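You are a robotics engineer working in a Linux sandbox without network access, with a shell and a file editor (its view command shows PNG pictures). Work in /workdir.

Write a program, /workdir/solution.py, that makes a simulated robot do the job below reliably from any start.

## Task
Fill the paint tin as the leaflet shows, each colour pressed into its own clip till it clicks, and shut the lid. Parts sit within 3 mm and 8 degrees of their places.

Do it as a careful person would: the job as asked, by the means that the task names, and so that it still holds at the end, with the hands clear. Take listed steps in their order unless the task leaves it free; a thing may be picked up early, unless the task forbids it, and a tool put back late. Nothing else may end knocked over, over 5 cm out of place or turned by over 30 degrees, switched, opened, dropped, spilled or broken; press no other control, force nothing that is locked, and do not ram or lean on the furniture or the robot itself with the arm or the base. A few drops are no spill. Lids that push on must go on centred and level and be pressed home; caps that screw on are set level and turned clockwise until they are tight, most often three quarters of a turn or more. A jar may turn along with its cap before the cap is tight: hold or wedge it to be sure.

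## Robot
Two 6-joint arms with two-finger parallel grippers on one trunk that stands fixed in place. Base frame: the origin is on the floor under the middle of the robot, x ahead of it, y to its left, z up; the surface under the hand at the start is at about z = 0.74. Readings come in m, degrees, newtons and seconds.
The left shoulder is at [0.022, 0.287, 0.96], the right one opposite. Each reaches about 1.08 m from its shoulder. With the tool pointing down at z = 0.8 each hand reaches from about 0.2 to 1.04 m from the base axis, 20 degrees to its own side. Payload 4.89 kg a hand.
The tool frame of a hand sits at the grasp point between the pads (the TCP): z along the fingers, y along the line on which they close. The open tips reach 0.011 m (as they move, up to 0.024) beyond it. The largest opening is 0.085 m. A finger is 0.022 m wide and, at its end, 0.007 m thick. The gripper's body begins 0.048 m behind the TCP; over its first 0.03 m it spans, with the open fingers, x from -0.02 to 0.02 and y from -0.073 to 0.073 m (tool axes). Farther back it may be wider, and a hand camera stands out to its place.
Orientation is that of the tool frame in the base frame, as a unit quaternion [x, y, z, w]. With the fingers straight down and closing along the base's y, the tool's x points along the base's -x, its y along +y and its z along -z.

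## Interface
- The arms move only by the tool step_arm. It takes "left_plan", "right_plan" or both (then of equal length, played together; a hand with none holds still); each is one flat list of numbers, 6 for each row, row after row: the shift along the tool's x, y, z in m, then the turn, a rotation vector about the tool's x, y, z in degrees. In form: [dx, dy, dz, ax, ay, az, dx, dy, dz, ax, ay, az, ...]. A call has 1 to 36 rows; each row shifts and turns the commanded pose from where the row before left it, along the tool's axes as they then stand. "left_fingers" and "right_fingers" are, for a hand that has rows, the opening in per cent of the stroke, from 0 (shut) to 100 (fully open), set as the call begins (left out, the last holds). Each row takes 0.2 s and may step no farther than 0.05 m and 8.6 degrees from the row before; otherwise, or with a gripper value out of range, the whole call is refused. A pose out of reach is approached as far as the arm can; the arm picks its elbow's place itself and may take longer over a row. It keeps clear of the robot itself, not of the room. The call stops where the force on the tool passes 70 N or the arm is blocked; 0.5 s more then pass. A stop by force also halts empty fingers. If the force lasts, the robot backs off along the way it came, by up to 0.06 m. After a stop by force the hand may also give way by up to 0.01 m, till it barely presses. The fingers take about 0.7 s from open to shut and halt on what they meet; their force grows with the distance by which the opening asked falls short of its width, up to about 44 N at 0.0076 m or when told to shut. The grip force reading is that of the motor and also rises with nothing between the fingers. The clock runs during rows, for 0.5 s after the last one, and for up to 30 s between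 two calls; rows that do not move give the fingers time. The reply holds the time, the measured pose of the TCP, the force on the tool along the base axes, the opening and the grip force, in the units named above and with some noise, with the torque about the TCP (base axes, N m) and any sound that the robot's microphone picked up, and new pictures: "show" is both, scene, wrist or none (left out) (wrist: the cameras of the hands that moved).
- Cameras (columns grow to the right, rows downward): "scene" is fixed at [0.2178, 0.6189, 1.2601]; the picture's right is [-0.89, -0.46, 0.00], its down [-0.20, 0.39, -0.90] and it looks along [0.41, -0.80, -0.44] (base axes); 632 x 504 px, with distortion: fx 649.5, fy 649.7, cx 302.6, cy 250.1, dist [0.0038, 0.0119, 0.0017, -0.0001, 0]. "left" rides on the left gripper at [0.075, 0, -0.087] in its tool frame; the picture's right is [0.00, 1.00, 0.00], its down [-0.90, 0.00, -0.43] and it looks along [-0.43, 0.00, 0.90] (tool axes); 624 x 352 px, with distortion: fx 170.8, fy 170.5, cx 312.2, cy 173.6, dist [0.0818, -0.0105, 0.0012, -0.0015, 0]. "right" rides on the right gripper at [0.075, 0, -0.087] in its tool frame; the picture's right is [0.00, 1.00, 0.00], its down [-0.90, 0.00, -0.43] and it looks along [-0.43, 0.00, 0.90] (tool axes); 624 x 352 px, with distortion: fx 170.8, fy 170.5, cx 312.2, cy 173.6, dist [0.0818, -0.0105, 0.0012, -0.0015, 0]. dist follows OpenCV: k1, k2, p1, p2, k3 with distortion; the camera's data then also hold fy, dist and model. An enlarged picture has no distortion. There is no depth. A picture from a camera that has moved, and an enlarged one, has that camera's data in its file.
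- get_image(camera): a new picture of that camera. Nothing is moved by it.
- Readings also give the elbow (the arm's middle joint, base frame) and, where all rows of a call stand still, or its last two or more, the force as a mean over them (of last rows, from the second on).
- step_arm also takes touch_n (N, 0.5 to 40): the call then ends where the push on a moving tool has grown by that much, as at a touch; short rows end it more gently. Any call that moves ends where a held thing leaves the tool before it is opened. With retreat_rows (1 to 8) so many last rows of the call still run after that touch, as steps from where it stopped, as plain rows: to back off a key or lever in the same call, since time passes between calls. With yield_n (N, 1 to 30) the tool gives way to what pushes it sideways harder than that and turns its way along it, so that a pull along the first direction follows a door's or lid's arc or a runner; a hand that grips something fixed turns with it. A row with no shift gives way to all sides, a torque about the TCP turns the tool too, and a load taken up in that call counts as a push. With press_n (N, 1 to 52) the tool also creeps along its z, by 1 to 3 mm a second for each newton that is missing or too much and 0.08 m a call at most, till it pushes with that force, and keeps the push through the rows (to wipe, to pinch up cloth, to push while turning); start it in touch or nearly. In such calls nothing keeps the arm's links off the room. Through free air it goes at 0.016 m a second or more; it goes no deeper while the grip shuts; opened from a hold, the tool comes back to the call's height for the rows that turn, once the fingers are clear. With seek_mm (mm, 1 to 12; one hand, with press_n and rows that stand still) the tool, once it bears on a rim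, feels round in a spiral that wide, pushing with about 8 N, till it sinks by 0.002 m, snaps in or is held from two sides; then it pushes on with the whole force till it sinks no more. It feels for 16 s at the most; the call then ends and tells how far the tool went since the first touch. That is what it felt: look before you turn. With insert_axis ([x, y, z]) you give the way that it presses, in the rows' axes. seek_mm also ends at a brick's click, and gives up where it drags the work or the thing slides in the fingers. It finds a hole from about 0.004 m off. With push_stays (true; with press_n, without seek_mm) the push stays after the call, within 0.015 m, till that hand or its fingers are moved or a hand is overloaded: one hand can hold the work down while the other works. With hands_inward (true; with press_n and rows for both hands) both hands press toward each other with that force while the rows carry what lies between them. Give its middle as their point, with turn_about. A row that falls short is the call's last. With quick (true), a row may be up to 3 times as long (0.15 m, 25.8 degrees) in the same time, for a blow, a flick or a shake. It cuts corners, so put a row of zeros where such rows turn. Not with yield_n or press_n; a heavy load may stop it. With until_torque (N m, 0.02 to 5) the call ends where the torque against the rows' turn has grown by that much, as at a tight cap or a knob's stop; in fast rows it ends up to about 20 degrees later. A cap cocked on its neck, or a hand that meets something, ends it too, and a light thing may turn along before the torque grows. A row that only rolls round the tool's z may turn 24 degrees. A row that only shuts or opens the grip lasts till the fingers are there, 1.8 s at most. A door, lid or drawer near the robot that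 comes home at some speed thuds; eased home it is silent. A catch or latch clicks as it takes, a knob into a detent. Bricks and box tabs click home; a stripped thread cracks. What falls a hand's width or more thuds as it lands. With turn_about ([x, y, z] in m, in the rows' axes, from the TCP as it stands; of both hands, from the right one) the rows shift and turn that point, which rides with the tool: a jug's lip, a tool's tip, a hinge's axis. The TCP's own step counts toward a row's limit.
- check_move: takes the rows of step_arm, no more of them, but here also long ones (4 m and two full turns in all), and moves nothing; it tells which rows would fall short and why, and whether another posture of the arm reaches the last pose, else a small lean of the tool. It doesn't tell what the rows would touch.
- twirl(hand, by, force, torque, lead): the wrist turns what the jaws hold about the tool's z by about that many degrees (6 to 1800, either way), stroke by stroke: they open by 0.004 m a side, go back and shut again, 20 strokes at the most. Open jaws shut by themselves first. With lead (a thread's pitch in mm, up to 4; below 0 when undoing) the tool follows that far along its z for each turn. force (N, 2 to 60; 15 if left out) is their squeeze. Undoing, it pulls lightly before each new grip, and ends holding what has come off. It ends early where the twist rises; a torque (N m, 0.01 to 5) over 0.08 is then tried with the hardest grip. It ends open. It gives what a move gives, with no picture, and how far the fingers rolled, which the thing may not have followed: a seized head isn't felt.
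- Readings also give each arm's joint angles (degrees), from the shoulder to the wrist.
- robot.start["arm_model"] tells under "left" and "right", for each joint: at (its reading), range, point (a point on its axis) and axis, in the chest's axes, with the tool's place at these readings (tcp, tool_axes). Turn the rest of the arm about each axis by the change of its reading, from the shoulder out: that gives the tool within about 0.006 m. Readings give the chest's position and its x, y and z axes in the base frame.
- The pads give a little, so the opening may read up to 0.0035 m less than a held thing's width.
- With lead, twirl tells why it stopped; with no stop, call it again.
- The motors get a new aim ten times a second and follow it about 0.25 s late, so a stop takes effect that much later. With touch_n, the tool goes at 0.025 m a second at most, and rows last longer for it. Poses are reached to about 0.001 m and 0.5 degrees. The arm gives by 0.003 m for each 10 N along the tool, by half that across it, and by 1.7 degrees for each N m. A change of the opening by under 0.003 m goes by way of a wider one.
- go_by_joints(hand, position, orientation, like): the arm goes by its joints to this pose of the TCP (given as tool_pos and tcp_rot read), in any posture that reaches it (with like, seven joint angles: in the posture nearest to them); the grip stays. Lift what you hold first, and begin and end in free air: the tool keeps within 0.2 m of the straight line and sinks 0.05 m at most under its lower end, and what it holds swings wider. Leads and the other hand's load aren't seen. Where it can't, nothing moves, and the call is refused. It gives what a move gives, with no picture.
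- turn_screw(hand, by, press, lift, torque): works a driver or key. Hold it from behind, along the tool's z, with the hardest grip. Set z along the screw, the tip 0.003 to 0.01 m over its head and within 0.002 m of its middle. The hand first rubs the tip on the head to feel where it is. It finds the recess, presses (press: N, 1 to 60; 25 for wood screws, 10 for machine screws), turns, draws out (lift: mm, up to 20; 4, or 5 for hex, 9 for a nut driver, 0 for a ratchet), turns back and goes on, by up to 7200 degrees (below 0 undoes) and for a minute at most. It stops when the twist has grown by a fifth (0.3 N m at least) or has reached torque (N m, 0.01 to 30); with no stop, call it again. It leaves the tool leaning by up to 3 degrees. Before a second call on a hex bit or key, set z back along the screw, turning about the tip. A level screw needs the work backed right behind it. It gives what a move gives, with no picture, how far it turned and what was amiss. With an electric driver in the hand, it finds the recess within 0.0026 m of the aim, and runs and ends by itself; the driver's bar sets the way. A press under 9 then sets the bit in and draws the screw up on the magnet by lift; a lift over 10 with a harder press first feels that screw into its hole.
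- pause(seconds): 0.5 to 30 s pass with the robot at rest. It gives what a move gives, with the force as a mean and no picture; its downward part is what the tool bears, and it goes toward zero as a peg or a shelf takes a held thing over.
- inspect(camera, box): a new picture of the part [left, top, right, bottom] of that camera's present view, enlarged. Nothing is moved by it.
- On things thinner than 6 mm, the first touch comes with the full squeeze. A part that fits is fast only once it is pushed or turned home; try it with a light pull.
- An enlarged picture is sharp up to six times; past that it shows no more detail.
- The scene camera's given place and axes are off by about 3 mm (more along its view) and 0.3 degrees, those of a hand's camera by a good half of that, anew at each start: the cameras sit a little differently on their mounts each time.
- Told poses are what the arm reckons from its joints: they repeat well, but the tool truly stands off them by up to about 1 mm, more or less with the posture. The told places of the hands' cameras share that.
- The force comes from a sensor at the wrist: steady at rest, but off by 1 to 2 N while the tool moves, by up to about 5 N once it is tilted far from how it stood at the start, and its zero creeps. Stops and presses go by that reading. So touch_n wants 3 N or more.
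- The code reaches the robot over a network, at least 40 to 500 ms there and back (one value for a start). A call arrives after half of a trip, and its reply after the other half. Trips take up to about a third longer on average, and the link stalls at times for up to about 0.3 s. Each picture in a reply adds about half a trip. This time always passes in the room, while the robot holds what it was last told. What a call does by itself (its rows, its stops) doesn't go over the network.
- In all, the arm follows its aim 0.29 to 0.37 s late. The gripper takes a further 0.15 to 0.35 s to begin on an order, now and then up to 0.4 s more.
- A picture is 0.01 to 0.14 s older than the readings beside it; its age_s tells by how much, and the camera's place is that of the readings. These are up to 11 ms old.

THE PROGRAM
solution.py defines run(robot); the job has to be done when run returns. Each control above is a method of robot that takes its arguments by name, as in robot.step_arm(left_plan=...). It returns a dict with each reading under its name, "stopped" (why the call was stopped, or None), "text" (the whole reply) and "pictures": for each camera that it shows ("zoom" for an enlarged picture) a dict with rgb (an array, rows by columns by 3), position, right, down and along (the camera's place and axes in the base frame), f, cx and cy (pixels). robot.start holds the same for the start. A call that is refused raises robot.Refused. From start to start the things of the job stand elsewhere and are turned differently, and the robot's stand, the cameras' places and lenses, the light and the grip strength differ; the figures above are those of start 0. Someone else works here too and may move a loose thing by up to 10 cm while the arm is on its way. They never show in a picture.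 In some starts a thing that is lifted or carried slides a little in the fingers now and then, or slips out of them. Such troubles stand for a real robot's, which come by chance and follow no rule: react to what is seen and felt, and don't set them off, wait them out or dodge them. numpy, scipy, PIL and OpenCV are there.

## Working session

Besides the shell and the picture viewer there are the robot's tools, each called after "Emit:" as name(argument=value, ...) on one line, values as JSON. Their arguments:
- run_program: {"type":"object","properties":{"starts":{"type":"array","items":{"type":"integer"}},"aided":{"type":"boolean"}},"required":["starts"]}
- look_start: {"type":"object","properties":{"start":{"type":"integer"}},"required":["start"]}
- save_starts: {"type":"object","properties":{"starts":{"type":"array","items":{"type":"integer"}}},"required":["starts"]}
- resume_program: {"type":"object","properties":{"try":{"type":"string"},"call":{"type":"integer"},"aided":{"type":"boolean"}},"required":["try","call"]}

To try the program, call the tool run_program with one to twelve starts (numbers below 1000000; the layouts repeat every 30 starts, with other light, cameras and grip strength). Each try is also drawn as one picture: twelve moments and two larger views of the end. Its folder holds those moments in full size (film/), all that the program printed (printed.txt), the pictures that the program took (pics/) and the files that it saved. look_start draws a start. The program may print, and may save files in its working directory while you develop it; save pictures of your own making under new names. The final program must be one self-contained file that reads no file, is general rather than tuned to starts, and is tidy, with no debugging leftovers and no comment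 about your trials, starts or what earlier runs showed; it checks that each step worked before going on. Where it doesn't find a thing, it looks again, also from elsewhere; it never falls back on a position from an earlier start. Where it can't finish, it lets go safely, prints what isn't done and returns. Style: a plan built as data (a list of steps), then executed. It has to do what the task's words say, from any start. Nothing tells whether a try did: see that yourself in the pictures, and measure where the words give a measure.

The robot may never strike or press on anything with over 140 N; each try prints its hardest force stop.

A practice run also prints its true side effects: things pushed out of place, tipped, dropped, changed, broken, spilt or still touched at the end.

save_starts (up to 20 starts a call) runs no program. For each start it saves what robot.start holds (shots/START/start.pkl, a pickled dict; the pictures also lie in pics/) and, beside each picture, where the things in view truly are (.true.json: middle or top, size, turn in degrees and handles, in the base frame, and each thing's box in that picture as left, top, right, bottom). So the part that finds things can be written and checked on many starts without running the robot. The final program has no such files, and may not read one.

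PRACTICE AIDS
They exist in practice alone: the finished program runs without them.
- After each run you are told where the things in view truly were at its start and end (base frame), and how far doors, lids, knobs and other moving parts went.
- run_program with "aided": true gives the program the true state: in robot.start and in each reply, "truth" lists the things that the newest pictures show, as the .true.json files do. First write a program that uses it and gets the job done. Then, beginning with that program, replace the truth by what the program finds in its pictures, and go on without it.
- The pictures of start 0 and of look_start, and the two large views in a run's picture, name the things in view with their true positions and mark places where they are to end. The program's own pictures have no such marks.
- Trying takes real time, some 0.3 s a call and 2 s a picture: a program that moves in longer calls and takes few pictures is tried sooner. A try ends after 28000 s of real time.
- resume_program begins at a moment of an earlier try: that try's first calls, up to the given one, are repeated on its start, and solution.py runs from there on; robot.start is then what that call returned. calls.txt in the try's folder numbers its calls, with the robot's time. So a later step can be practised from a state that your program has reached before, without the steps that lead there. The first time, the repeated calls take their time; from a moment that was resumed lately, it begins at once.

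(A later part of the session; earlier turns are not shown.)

```bash
cd /workdir && ls && wc -l src/*.py dev/*.py && cat build.sh && cat runs/013_start0/log.txt | tail -60
```

```text
build.sh
dev
final.py
mont.py
pics
runs
shots
show.py
solution.py
src
start0
v
  369 src/a_geometry.py
  151 src/b_things.py
  233 src/c_hands.py
  142 src/d_bench.py
  317 src/e_job.py
   56 dev/base.py
   14 dev/common.py
   23 dev/e1.py
   66 dev/e2.py
   10 dev/e3.py
    8 dev/e4.py
   18 dev/e5.py
   32 dev/feas.py
   32 dev/fg.py
   23 dev/foot.py
   14 dev/foot2.py
   58 dev/geo.py
   21 dev/lay.py
   23 dev/lid.py
   61 dev/log.py
   19 dev/m.py
   32 dev/r.py
   61 dev/sp.py
    7 dev/sv.py
   14 dev/t1.py
   17 dev/t2.py
   17 dev/wall.py
 1838 total
#!/bin/bash
cd /workdir
cat src/[a-z]_*.py > final.py
if [ "$1" = final ]; then cp final.py solution.py; else cat final.py dev/log.py "$@" > solution.py; fi
python -c "import solution"
   0    0.0 find_tin cpu 0
   0    0.0 park cpu 0
   3    5.3 calibrate right True [ 0.55  1.45 -0.85]
   6    9.8     measure spot_tin tin q [0.49 0.62] [766.68 -95.92 740.    91.55   0.  ] d [-9.13 -1.01  0.    0.    0.   -1.45]
   6    9.8     measure spot_tin tin q [0.99 0.96] [766.39 -84.32 740.   -88.58   0.  ] d [-2.47  1.33  0.    0.    0.   -1.58]
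  10   21.4 map_room cpu 4
  10   21.4   room [(array([ 991.22, -112.32,  862.5 ]), array([ 20., 218., 153.])), (array([ 766.39, -695.32,  740.  ]), array([ 100, 1000, 1000]))]
  10   21.4 search 400 cpu 4
  13   25.1     measure identify block q [1. 1.] [ 634.58 -263.65  740.     73.87    0.  ] d [ 0.05 -0.76  0.    0.    0.    1.87]
  13   25.1     colour [0.89 0.76 0.2 ] yellow [ 634.58 -263.65]
  14   25.1     measure identify block q [1. 1.] [ 736.77 -306.18  740.    141.69    0.  ] d [ 0.25  0.07  0.    0.    0.   -2.31]
  14   25.1     colour [0.4  0.27 0.19] brown [ 736.77 -306.18]
  15   25.1     measure identify block q [1. 1.] [590.12  29.14 740.    -0.94   0.  ] d [ 0.05  0.32  0.    0.    0.   -0.94]
  15   25.1     colour [0.38 0.38 0.37] black [590.12  29.14]
  16   25.1     measure identify block q [1. 1.] [ 508.59 -241.95  740.     31.95    0.  ] d [0.75 0.06 0.   0.   0.   1.95]
  16   25.1     colour [0.76 0.24 0.24] red [ 508.59 -241.95]
  17   25.1     measure identify block q [1. 1.] [531.41  98.99 740.    47.22   0.  ] d [ 0.52  0.19  0.    0.    0.   -0.78]
  17   25.1     colour [0.37 0.69 0.68] teal [531.41  98.99]
  18   25.1     measure identify block q [1. 1.] [654.3  140.43 740.   122.63   0.  ] d [ 0.03 -0.08  0.    0.    0.   -3.37]
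  18   25.1     colour [0.68 0.69 0.7 ] grey [654.3  140.43]
  19   25.1     measure identify block q [1. 1.] [650.27 -66.9  740.   175.18   0.  ] d [-0.29 -0.58  0.    0.    0.    1.18]
  19   25.1     colour [0.89 0.54 0.66] pink [650.27 -66.9 ]
  20   25.1     measure identify block q [1. 1.] [638.84  21.88 740.   112.61   0.  ] d [ 0.14 -0.17  0.    0.    0.   -1.39]
  20   25.1     colour [0.91 0.78 0.59] tan [638.84  21.88]
  21   25.1     measure identify brush q [1.   0.63] [ 627.57 -143.61  749.9   108.11    0.  ] d [ 2.34 -0.48  0.    0.    0.   -2.89]
  21   25.1     measure identify brush q [1. 1.] [ 627.66 -143.88  749.9   -71.98    0.  ] d [-2.05  0.47  0.    0.    0.   -2.98]
  24   37.8     measure identify block q [1. 1.] [ 750.16 -235.01  740.     84.65    0.  ] d [0.19 0.26 0.   0.   0.   0.65]
  24   37.8     colour [0.48 0.33 0.57] purple [ 750.16 -235.01]
  25   37.8     measure identify block q [1. 1.] [ 805.14 -380.64  740.    149.08    0.  ] d [ 0.66  0.24  0.    0.    0.   -0.92]
  25   37.8     colour [0.32 0.56 0.28] green [ 805.14 -380.64]
  26   37.8     measure identify block q [1. 1.] [ 786.77 -290.24  740.    150.27    0.  ] d [ 0.17 -0.07  0.    0.    0.    0.27]
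  26   37.8     colour [0.27 0.35 0.7 ] blue [ 786.77 -290.24]
  27   37.8     measure identify dipper q [0.94 0.81] [ 558.72 -357.19  740.     45.      0.  ] d [1.09 1.87 0.   0.   0.   0.  ]
  30   50.3     measure identify block q [1. 1.] [798.88  95.26 740.    51.26   0.  ] d [-0.29 -0.62  0.    0.    0.    3.26]
  30   50.3     colour [0.9  0.5  0.22] orange [798.88  95.26]
  31   50.3     measure identify pad q [1. 1.] [767.07 212.02 740.   171.31   0.  ] d [-1.27  0.52  0.    0.    0.   -2.69]
  31   50.3 fit yellow cpu 13
  31   50.3 pick ('yellow', 'right', 30, 'lean 0', True, 2) cpu 13
  34   62.8     measure pick block q [1. 1.] [ 633.14 -263.55  740.     73.93    0.  ] d [-0.3   1.41  0.    0.    0.    0.06]
  38   71.0   opening 30.0
  38   71.0 insert cpu 13
  40   74.8     measure check_hold block q [1. 1.] [774.07  -9.69 770.8   91.23   0.07] d [ 0.2  -0.19 -0.    0.    0.   -0.35]
  40   74.8        free [ 0.03 -0.23  0.41 -0.28 -0.45 -0.49] level [-0.18 -0.18  0.57]
  41   74.8     measure check_tin tin q [0.87 0.93] [764.7  -84.64 740.   -88.61   0.  ] d [ 0.28 -1.7   0.    0.    0.   -0.03]
  42   77.7 press_home cpu 13
  45   84.7     step_arm stopped: stopped in row 12 (right hand): the force on the tool changed by as mu ['heard: snap'] [795.8  -9.7 776. ] [0.3, 0.9, -0.1] 0.03
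  45   84.7   home True [ 0.09  0.01 -0.43  0.02  0.07 -0.14]
  48   90.1 fit orange cpu 13
  48   90.1 pick ('orange', 'right', 30, 'lean 0', True, 2) cpu 13
  51   94.2     measure pick block q [1. 1.] [798.19  97.12 740.    51.26   0.  ] d [1.01 1.7  0.   0.   0.   0.01]
  56  104.6 TROUBLE pick the fingers did not close on the orange
  56  104.6 park cpu 14
```

```bash
cd /workdir && cat src/a_geometry.py src/b_things.py
```

```text
"""Fill the travel paint tin as its leaflet shows and shut the lid.

Lengths are in mm and angles in degrees, except in what goes to or comes from the robot.
Poses are 4x4 matrices. The tin's frame lies on the table under the middle of its tray,
with x toward the pockets of pad and dipper, and y toward the hinge.
"""
import heapq
from copy import copy
from dataclasses import dataclass
from itertools import product

import cv2
import numpy as np
from scipy import ndimage
from scipy.optimize import least_squares
from scipy.spatial.transform import Rotation

# ---------------------------------------------------------------- poses


def pose(x=0.0, y=0.0, z=0.0, yaw=0.0):
    c, s = np.cos(np.radians(yaw)), np.sin(np.radians(yaw))
    return np.array([[c, -s, 0, x], [s, c, 0, y], [0, 0, 1, z], [0, 0, 0, 1]])


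def tilt(about_x=0.0, about_y=0.0):
    return twist([0, 0, 0, about_x, about_y, 0])


def twist(values):
    """The pose of a shift and a rotation vector."""
    result = np.eye(4)
    result[:3, :3] = Rotation.from_rotvec(values[3:6], degrees=True).as_matrix()
    result[:3, 3] = values[:3]
    return result


def untwist(frame):
    return np.r_[frame[:3, 3], Rotation.from_matrix(frame[:3, :3]).as_rotvec(degrees=True)]


def inverse(frame):
    return np.linalg.inv(frame)


def apply(frame, points):
    return np.asarray(points, float) @ frame[:3, :3].T + frame[:3, 3]


def yaw_of(frame):
    return np.degrees(np.arctan2(-frame[0, 1], frame[1, 1]))


def lean_of(frame):
    return np.degrees(np.arccos(np.clip(abs(frame[2, 2]), 0, 1)))


def raised(frame, height):
    return pose(z=height) @ frame


def apart(first, second):
    return np.linalg.norm(first[:2, 3] - second[:2, 3])


def wrap(angle, period=360.0):
    return (angle + period / 2) % period - period / 2


def grid(xs, ys, z):
    """Points at one height, with x along the columns and y along the rows."""
    x, y = np.meshgrid(xs, ys)
    return np.stack([x, y, np.full(x.shape, z)], -1).astype(float)


# ---------------------------------------------------------------- boxes: (middle pose, half sizes)


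def box_distances(boxes, points):
    nearest = np.full(points.shape[:-1], np.inf)
    for frame, half in boxes:
        beyond = abs((points - frame[:3, 3]) @ frame[:3, :3]) - half
        distance = np.linalg.norm(np.maximum(beyond, 0), axis=-1) + np.minimum(beyond.max(-1), 0)
        nearest = np.minimum(nearest, distance)
    return nearest


def hidden_from(eye, boxes, points):
    hidden = np.zeros(points.shape[:-1], bool)
    for frame, half in boxes:
        start = (eye - frame[:3, 3]) @ frame[:3, :3]
        ray = (points - eye) @ frame[:3, :3] + 1e-9
        first, second = (-start - half) / ray, (half - start) / ray
        enter, leave = np.minimum(first, second).max(-1), np.maximum(first, second).min(-1)
        hidden |= (enter < leave) & (enter < 1) & (leave > 0)
    return hidden


# ---------------------------------------------------------------- pictures


class View:
    """A picture with its camera; mount is the camera's true pose in its told frame."""

    def __init__(self, picture, mount=None):
        self.rgb = picture['rgb'].astype(np.float32)
        self.focal = np.array([picture['f'], picture.get('fy', picture['f'])])
        self.middle = np.array([picture['cx'], picture['cy']])
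        self.dist = picture.get('dist')
        self.size = np.array(self.rgb.shape[1::-1])
        axes = np.column_stack([picture['right'], picture['down'], picture['along']])
        self.told = np.eye(4)
        self.told[:3, :3] = Rotation.from_matrix(axes).as_matrix()
        self.told[:3, 3] = 1000 * np.asarray(picture['position'])
        self.frame = self.told if mount is None else self.told @ mount

    def project(self, points, frame=None):
        local = apply(inverse(self.frame if frame is None else frame), points)
        depth = np.maximum(local[..., 2], 1e-3)
        x, y = np.clip(local[..., 0] / depth, -2.2, 2.2), np.clip(local[..., 1] / depth, -1.5, 1.5)
        if self.dist is not None:
            k1, k2, p1, p2, k3 = self.dist
            r = x * x + y * y
            gain = 1 + r * (k1 + r * (k2 + r * k3))
            x, y = (x * gain + 2 * p1 * x * y + p2 * (r + 2 * x * x),
                    y * gain + p1 * (r + 2 * y * y) + 2 * p2 * x * y)
        return np.stack([x, y], -1) * self.focal + self.middle

    def contains(self, points):
        pixels = self.project(points)
        return ((pixels > 1) & (pixels < self.size - 2)).all(-1)

    def sample(self, points):
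        """Colours at a grid of points in the room."""
        pixels = self.project(points).astype(np.float32).reshape(len(points), -1, 2)
        colours = cv2.remap(self.rgb, pixels[..., 0], pixels[..., 1], cv2.INTER_CUBIC,
                            borderMode=cv2.BORDER_REPLICATE)
        return colours.reshape(points.shape)

    def tinted(self, tint):
        """The same view, its brightness replaced by a function of the colour."""
        view = copy(self)
        view.rgb = np.dstack([np.clip(60 + 50 * tint(cv2.GaussianBlur(self.rgb, (0, 0), 1)), 0, 255)] * 3)
        return view

    def pixel_size(self, point):
        return apply(inverse(self.frame), point)[2] / self.focal[0]

    def footprint(self, z):
        """Where the corners of an enlarged picture lie on a level plane."""
        corners = (np.array([[0, 0], [0, 1], [1, 0], [1, 1]]) * self.size - self.middle) / self.focal
        rays = np.c_[corners, np.ones(4)] @ self.frame[:3, :3].T
        return self.frame[:2, 3] + rays[:, :2] * (self.frame[2, 3] - z) / np.maximum(-rays[:, 2:], 0.7)

    def hides(self, boxes, points):
        return hidden_from(self.frame[:3, 3], boxes, points)


# ---------------------------------------------------------------- fitting outlines
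# An outline has one row for each point on an edge: x, y, z, the level normal's x and y, when the
# edge counts, the radius with which it is rounded, and how the picture changes along the normal.

ALWAYS, TOP, FOOT = 0, 1, -1  # a wall's top counts where the wall is hidden, its foot where it shows
EITHER, BRIGHTER, DARKER = 0, 1, -1


def rectangle(x, y, z, half_x, half_y, side=1, counts=TOP, rounding=0.0, change=EITHER, spacing=5.0):
    rows = []
    for sign in (-1, 1):
        for t in np.linspace(-1, 1, int(2 * half_y / spacing) + 1) * (half_y - 2.3):
            rows.append([x + sign * half_x, y + t, z, side * sign, 0, counts, rounding, change])
        for t in np.linspace(-1, 1, int(2 * half_x / spacing) + 1) * (half_x - 2.3):
            rows.append([x + t, y + sign * half_y, z, 0, side * sign, counts, rounding, change])
    return np.array(rows, float)


def circle(x, y, z, radius, side=1, counts=TOP):
    angles = np.linspace(0, 2 * np.pi, 32, endpoint=False)
    return np.array([[x + radius * c, y + radius * s, z, side * c, side * s, counts, 0, EITHER]
                     for c, s in zip(np.cos(angles), np.sin(angles))], float)


def edge_profiles(view, frame, outline, reach):
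    """Offsets along the normals, and there each outline point's step in colour; over 1, it is no grain."""
    points, normals = apply(frame, outline[:, :3]), outline[:, 3:5] @ frame[:3, :2].T
    step = view.pixel_size(points.mean(0)) / 3
    count = int(reach / step) + 4
    offsets = np.arange(-count, count + 1) * step
    sideways = np.cross(frame[:3, 2], normals)[:, None, None] * np.linspace(-1.2, 1.2, 7)[:, None]
    colours = view.sample(points[:, None, None] + normals[:, None, None] * offsets[:, None, None] + sideways).mean(2)
    slopes = 3 * ndimage.gaussian_filter1d(colours, 2.0, axis=1, order=1, mode='nearest')
    slopes *= slopes * outline[:, 7, None, None] >= 0
    grain = 1.8 + colours.mean((1, 2))[:, None] / 70
    return offsets, np.linalg.norm(slopes, axis=2) / grain


def in_sight(view, frame, outline, boxes):
    """The rows of an outline that show in a view, rounded edges moved out to their contour."""
    to_eye = apply(inverse(frame), view.frame[:3, 3]) - outline[:, :3]
    slant = np.arctan2((to_eye[:, :2] * outline[:, 3:5]).sum(1), to_eye[:, 2])[:, None]
    bulge = outline[:, 6:7] * np.c_[outline[:, 3:5] * np.cos(slant), -np.sin(slant)]
    outline = np.c_[outline[:, :3] + bulge, outline[:, 3:]][slant[:, 0] * outline[:, 5] <= 0]
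    points = apply(frame, outline[:, :3])
    return outline[view.contains(points) & ~view.hides(boxes, points)]


def search_outline(view, frame, outline, reach, turn, boxes=()):
    """The shift and turn in the outline's plane that lay it best on the picture's edges."""
    outline = in_sight(view, frame, outline, boxes)
    if len(outline) < 8:
        return frame
    radius = np.linalg.norm(outline[:, :2], axis=1).max()
    step = max(view.pixel_size(frame[:3, 3]), 0.25)
    offsets, strength = edge_profiles(view, frame, outline, 1.5 * reach + radius * np.radians(turn))
    strength = np.sqrt(ndimage.gaussian_filter1d(strength, 0.5 * step / (offsets[1] - offsets[0]), axis=1))
    line = np.arange(-int(reach / step), int(reach / step) + 1) * step
    shifts = np.stack(np.meshgrid(line, line), -1).reshape(-1, 2)
    lever = outline[:, 0] * outline[:, 4] - outline[:, 1] * outline[:, 3]
    along, rows, found = shifts @ outline[:, 3:5].T, np.arange(len(outline)), []
    for yaw in np.linspace(-turn, turn, 2 * int(radius * np.radians(turn) / step / 1.5) + 1):
        index = np.rint((along + lever * np.radians(yaw) - offsets[0]) / (offsets[1] - offsets[0]))
        score = strength[rows, np.clip(index.astype(int), 0, len(offsets) - 1)].sum(1)
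        found.append((score.max(), *shifts[score.argmax()], yaw))
    _, x, y, yaw = max(found)
    return frame @ pose(x, y, 0, yaw)


@dataclass
class Match:
    """Points of an outline, paired with the edges found for them in a view."""
    view: View
    frame: np.ndarray
    points: np.ndarray
    pixels: np.ndarray
    normals: np.ndarray
    sought: int

    def errors(self, frame, camera=None):
        return ((self.view.project(apply(frame, self.points), camera) - self.pixels) * self.normals).sum(1)

    def share(self, within=0.3):
        """The part of the outline in sight that has an edge within so many mm."""
        limit = max(0.7, within / self.view.pixel_size(self.frame[:3, 3]))
        return np.sum(abs(self.errors(self.frame)) < limit) / max(self.sought, 3)


def match_outline(view, frame, outline, reach, boxes):
    outline = in_sight(view, frame, outline, boxes)
    if not len(outline):
        return Match(view, frame, np.zeros((0, 3)), np.zeros((0, 2)), np.zeros((0, 2)), 0)
    offsets, strength = edge_profiles(view, frame, outline, reach)
    peak = strength[:, 2:-2].argmax(1) + 2
    before, top, after = (strength[np.arange(len(peak)), peak + k] for k in (-1, 0, 1))
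    good = (top > 1) & (top >= before) & (top >= after)
    fraction = 0.5 * (after - before) / np.maximum(2 * top - before - after, 1e-6)
    offset = offsets[peak] + np.clip(fraction, -1, 1) * (offsets[1] - offsets[0])
    normals = np.c_[outline[:, 3:5], np.zeros(len(outline))]
    edge = outline[:, :3] + normals * offset[:, None]
    pixels = view.project(apply(frame, edge))
    run = view.project(apply(frame, edge + np.cross([0, 0, 1], normals))) - pixels
    across = np.c_[run[:, 1], -run[:, 0]] / np.maximum(np.linalg.norm(run, axis=1), 1e-9)[:, None]
    return Match(view, frame, outline[good, :3], pixels[good], across[good], len(outline))


FLAT, LEVEL, FREE = (0, 1, 5), (0, 1, 2, 5), (0, 1, 2, 3, 4, 5)


def fit_outline(view, frame, outline, free, boxes=(), reaches=(0.55, 0.45, 0.35)):
    """Refine those of a pose's six freedoms that are named in free."""
    def moved(values):
        change = np.zeros(6)
        change[list(free)] = values
        return frame @ twist(change)

    for reach in reaches:
        match = match_outline(view, frame, outline, reach, boxes)
        if len(match.points) < 8:
            break
        solved = least_squares(lambda v: np.r_[match.errors(moved(v)), 0.1 * v], np.zeros(len(free)),
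                               loss='soft_l1', f_scale=0.25, max_nfev=20)
        frame = match.frame = moved(solved.x)
    return match


# ---------------------------------------------------------------- spotting things


@dataclass
class Pattern:
    """A thing's look from above: pairs of patches (x, y, width, length), the first richer in a tint."""
    height: float
    tint: object
    pairs: list
    step: float
    yaws: range
    least: float


def balance(*weights):
    return lambda rgb: np.log(np.maximum(rgb, 0) + 8) @ np.float32(weights)


def yellowness(rgb):
    return np.log(np.maximum(rgb @ np.float32([1, 1, -2]), 0) + 30)


def strips(half_x, half_y, offsets, width, trim):
    """A pair of strips along each side of a rectangle, at two offsets outward."""
    return ([[(sign * (half_x + out), 0, width, 2 * (half_y - trim)) for out in offsets] for sign in (-1, 1)]
            + [[(0, sign * (half_y + out), 2 * (half_x - trim), width) for out in offsets] for sign in (-1, 1)])


def weakest_contrast(image, pattern):
    means = {}

    def patch(x, y, *size):
        if size not in means:
            counts = [int(length / pattern.step) | 1 for length in size]
            means[size] = cv2.sepFilter2D(image, -1, *(np.full(count, 1 / count) for count in counts))
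        return np.roll(means[size], (-round(y / pattern.step), -round(x / pattern.step)), (0, 1))

    weakest = np.full_like(image, np.inf)
    for rich, poor in pattern.pairs:
        np.minimum(weakest, patch(*rich) - patch(*poor), out=weakest)
    return weakest


def spot(view, pattern, level, boxes):
    """Rough poses, the likeliest first, of what looks like the pattern and stands at that level."""
    corners = view.footprint(level + pattern.height)
    middle = (corners.max(0) + corners.min(0)) / 2
    count = int(np.linalg.norm(corners - middle, axis=1).max() / pattern.step)
    line = np.arange(-count, count + 1) * pattern.step
    points = grid(middle[0] + line, middle[1] + line, level + pattern.height)
    shown = view.contains(points)
    shown[shown] = ~view.hides(boxes, points[shown])
    tint = np.where(shown, pattern.tint(view.sample(points)), np.nan).astype(np.float32)
    found, poses = [], []
    for yaw in pattern.yaws:
        turn = cv2.getRotationMatrix2D((count, count), yaw, 1)
        score = weakest_contrast(cv2.warpAffine(tint, turn, tint.shape, borderValue=np.nan), pattern)
        score = np.fmax(score, 0)
        peaks = np.argwhere((score > pattern.least) & (score == cv2.dilate(score, np.ones((7, 7)))))
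        found += [(score[row, column], yaw, line[column], line[row]) for row, column in peaks]
    for _, yaw, x, y in sorted(found, reverse=True):
        frame = pose(*middle, level, yaw) @ pose(x, y)
        if all(apart(frame, other) > 17 for other in poses):
            poses.append(frame)
    return poses


def straight_border(views, frame, boxes):
    """The first line across a frame's x where the wood gives way to something greyer.

    Gives its x, places along it, and for each: 1 where it shows, -1 where not, 0 where hidden.
    """
    xs, ys = np.arange(0, 400, 2), np.arange(-560, 560, 4)
    points = apply(frame, grid(xs, ys, 0))
    jump = np.full((len(ys), len(xs) - 4), np.nan)
    for view in views:
        grey = np.where(view.contains(points) & ~view.hides(boxes, points),
                        cv2.blur(balance(-1, 0, 1)(view.sample(points)), (1, 3)), np.nan)
        jump = np.fmax(jump, grey[:, 4:] - grey[:, :-4])
    votes = np.sign(np.nan_to_num(jump - 0.2))
    lengths = 4 * ndimage.binary_opening(votes > 0, np.ones((10, 1)))[abs(ys) < 330].sum(0)
    if lengths.max() < 80:
        return None
    first = np.argmax(lengths >= 80)
    return xs[first] + 7, ys, votes[:, first:first + 7].max(1)


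# ---------------------------------------------------------------- the things

TABLE = 740.0
FLOOR = 5.5  # of the tray, over the table
POCKET_DEPTH = 3.5
LID_OPEN = 112.0
LID_LENGTH = 117.5
SHUT_HEIGHT = 24.0
HINGE = pose(0, 59.5, 10.5)
LEAFLET_WIDTH = 428

CLIPS = [(-74 + 22.4 * column, y) for y in (33, -33) for column in range(6)]
COLOURS = {  # in the order of the clips; a block's face against its white rim
    'yellow': (0.92, 0.78, 0.22), 'orange': (0.97, 0.52, 0.22), 'red': (0.77, 0.23, 0.22),
    'pink': (0.95, 0.56, 0.69), 'purple': (0.47, 0.31, 0.59), 'blue': (0.24, 0.33, 0.70),
    'teal': (0.30, 0.65, 0.65), 'green': (0.28, 0.55, 0.25), 'tan': (0.87, 0.73, 0.55),
    'brown': (0.43, 0.29, 0.22), 'grey': (0.60, 0.61, 0.62), 'black': (0.26, 0.26, 0.27),
}


@dataclass(eq=False)
class Kind:
    """A kind of thing, in a frame on its underside with the axes that it has in the tin."""
    half: tuple
    pattern: Pattern
    outline: np.ndarray
    rough: np.ndarray = None  # more edges, to tell a fit from its look-alikes in the search
    edge_tint: object = None
    middle_x: float = 0.0
    turns: tuple = (0, 180)  # those that leave it the same
    grip_yaws: tuple = (0, 90, 180, 270)
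    grip_point: tuple = (0, 0, 7)  # of the finger tips
    squeeze: float = 12.0
    seat_lean: float = 10.0  # how far the hand may lean when it seats the part
    levels: tuple = (0.0,)  # at which it may lie over the table

    def box(self, frame):
        return frame @ pose(self.middle_x, 0, self.half[2]), np.array(self.half)

    def corners(self, frame, margin):
        middle, half = self.box(frame)
        return apply(middle, np.array(list(product((-1, 1), repeat=3))) * (half + [margin, margin, 0]))


def pocket_outline(z, counts):
    return np.vstack([*(rectangle(x, y, z, 9.8, 15.3, -1, counts, spacing=7) for x, y in CLIPS),
                      *(rectangle(-18, y, z, 69, 18.1, 1, counts, spacing=7) for y in (33, -33)),
                      rectangle(72, 30, z, 14, 18, -1, counts), rectangle(72, 30, z, 17, 21, 1, counts),
                      circle(72, -30, z, 14.6, -1, counts), rectangle(72, -30, z, 18, 18, 1, counts)])


def brush_outline():
    """About the middle of the red handle, with ferrule and hair toward +x."""
    xs = np.r_[np.arange(-41, 43, 4), np.arange(47, 72, 2)]
    radii = np.interp(xs, [44.4, 60, 65, 75], [4.5, 2.8, 3.1, 0.6])
    sides = [[x, 0, 4.5, 0, side, ALWAYS, radius, EITHER] for x, radius in zip(xs, radii) for side in (-1, 1)]
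    ends = [[x, y, 8.8, np.sign(x), 0, counts, 0, EITHER] for y in np.linspace(-1, 1, 6)
            for x, counts in ((44.4, ALWAYS), (-44.4, TOP))]
    return np.array(sides + ends, float)


TIN = Kind((94, 58, 5), Pattern(10, balance(0, 0, 1), strips(91, 55, (-4, 4), 8, 5), 2.0, range(0, 180, 3), 0.08),
           pocket_outline(FLOOR + POCKET_DEPTH, TOP), turns=(0,),
           rough=np.vstack([pocket_outline(FLOOR + POCKET_DEPTH, ALWAYS), pocket_outline(FLOOR, FOOT),
                            rectangle(0, 0, 10, 94, 58, spacing=3),
                            rectangle(0, 0, 10, 91, 55, side=-1, change=BRIGHTER, spacing=3)]))
BLOCK = Kind((9.5, 15, 6),
             Pattern(11.8, balance(0, 0.3, 0.7), strips(8.9, 14.4, (0, -2.4), 0, 2) + strips(8.9, 14.4, (0, 2.4), 0, 2),
                     0.8, range(0, 180, 6), 0.07),
             rectangle(0, 0, 11.8, 8.45, 13.95, counts=ALWAYS, change=BRIGHTER, spacing=1.5))
PAD = Kind((13, 17, 7), Pattern(13.5, yellowness, strips(12.5, 16.5, (-2, 2), 2, 3), 1.0, range(0, 180, 6), 0.12),
           np.vstack([rectangle(0, 0, z, 11.4, 15.4, counts=counts, rounding=1.5, change=DARKER, spacing=2)
                      for z, counts in ((12.5, TOP), (1.5, FOOT))]), edge_tint=balance(0, 1, -1), squeeze=3.5)
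DIPPER = Kind((14, 14, 7.5), Pattern(12, balance(-1, 0, 1), strips(14, 14, (-4, 8), 4, 7), 1.5, range(0, 90, 45), 0.08),
              np.vstack([circle(0, 0, 15, radius, counts=ALWAYS) for radius in (12.8, 14)]),
              turns=tuple(range(0, 360, 30)), grip_yaws=tuple(range(0, 360, 30)))
BRUSH = Kind((60, 4.5, 4.5),
             Pattern(4.5, balance(1, -1, 0),
                     [[(x, 0, 20, 5), (x, y, 20, 3)] for x in (-33, -11, 11, 33) for y in (-9, 9)]
                     + [[(39 * end, 0, 10, 5), (50 * end, 0, 10, 5)] for end in (-1, 1)], 1.5, range(0, 180, 3), 0.12),
             brush_outline(), middle_x=15.5, turns=(0,), grip_yaws=(0, 180), grip_point=(10, 0, 2.5),
             seat_lean=20.0, levels=(9.9, 0.0))


@dataclass(eq=False)
class Part:
    name: str
    kind: Kind
    seat: np.ndarray  # in the tin's frame
    frame: np.ndarray = None  # where it lies loose, if that is known
    seated: bool = False


def list_parts():
    parts = [Part(name, BLOCK, pose(x, y, FLOOR)) for name, (x, y) in zip(COLOURS, CLIPS)]
    parts += [Part('dipper', DIPPER, pose(72, -30, FLOOR)), Part('pad', PAD, pose(72, 30, FLOOR)),
              Part('brush', BRUSH, pose(-30.5, 0, FLOOR + 1.5))]
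    return {part.name: part for part in parts}


def lid_frame(tin, angle):
    """Under the middle of the lid, with the tin's axes when the lid is shut."""
    return tin @ HINGE @ tilt(-angle) @ pose(y=-HINGE[1, 3])


@dataclass
class Sighting:
    frame: np.ndarray
    shares: list  # of the edges across x, and across y, that were found where they belong

    @property
    def good(self):
        return min(self.shares) > 0.55


def measure(view, kind, guess, boxes, reach=5.0, turn=8.0, free=FLAT):
    """Fit a thing's outline near a guess of its pose."""
    if kind is DIPPER:
        turn, free = 0, free[:-1]
    if kind.edge_tint:
        view = view.tinted(kind.edge_tint)
    rough = kind.outline if kind.rough is None else kind.rough
    guess = search_outline(view, guess, rough, reach, turn, boxes)
    guess = search_outline(view, guess, rough, min(reach, 4), turn / 3, boxes)
    frame = fit_outline(view, guess, kind.outline, free, boxes).frame
    across = [kind.outline[abs(kind.outline[:, column]) > 0.7] for column in (3, 4)]
    return Sighting(frame, [match_outline(view, frame, edges, 0.6, boxes).share(0.45) for edges in across])


def measure_either_way(view, kind, guess, boxes, reach=6.0):
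    """The same, for a guess that may be the wrong way round."""
    ways = (0,) if 180 in kind.turns else (0, 180)
    sightings = [measure(view, kind, guess @ pose(yaw=way), boxes, reach) for way in ways]
    return max(sightings, key=lambda sighting: sum(sighting.shares))


def face_colour(view, frame, boxes):
    """A block's colour against the rim beside it, so that light and shade cancel."""
    normals = np.pad(BLOCK.outline[:, 3:5], ((0, 0), (0, 1)))
    face, rim = (apply(frame, BLOCK.outline[:, :3] + out * normals) for out in (-1.8, 0.5))
    shown = ~view.hides(boxes, rim)
    return np.median((view.sample(face) / np.maximum(view.sample(rim), 1))[shown], axis=0)


def colour_name(colour):
    """The nearest of the leaflet's colours; brightness counts for less, since glare adds to it."""
    differences = colour - np.array(list(COLOURS.values()))
    differences -= 0.6 * differences.mean(1, keepdims=True)
    return list(COLOURS)[np.linalg.norm(differences, axis=1).argmin()]
```

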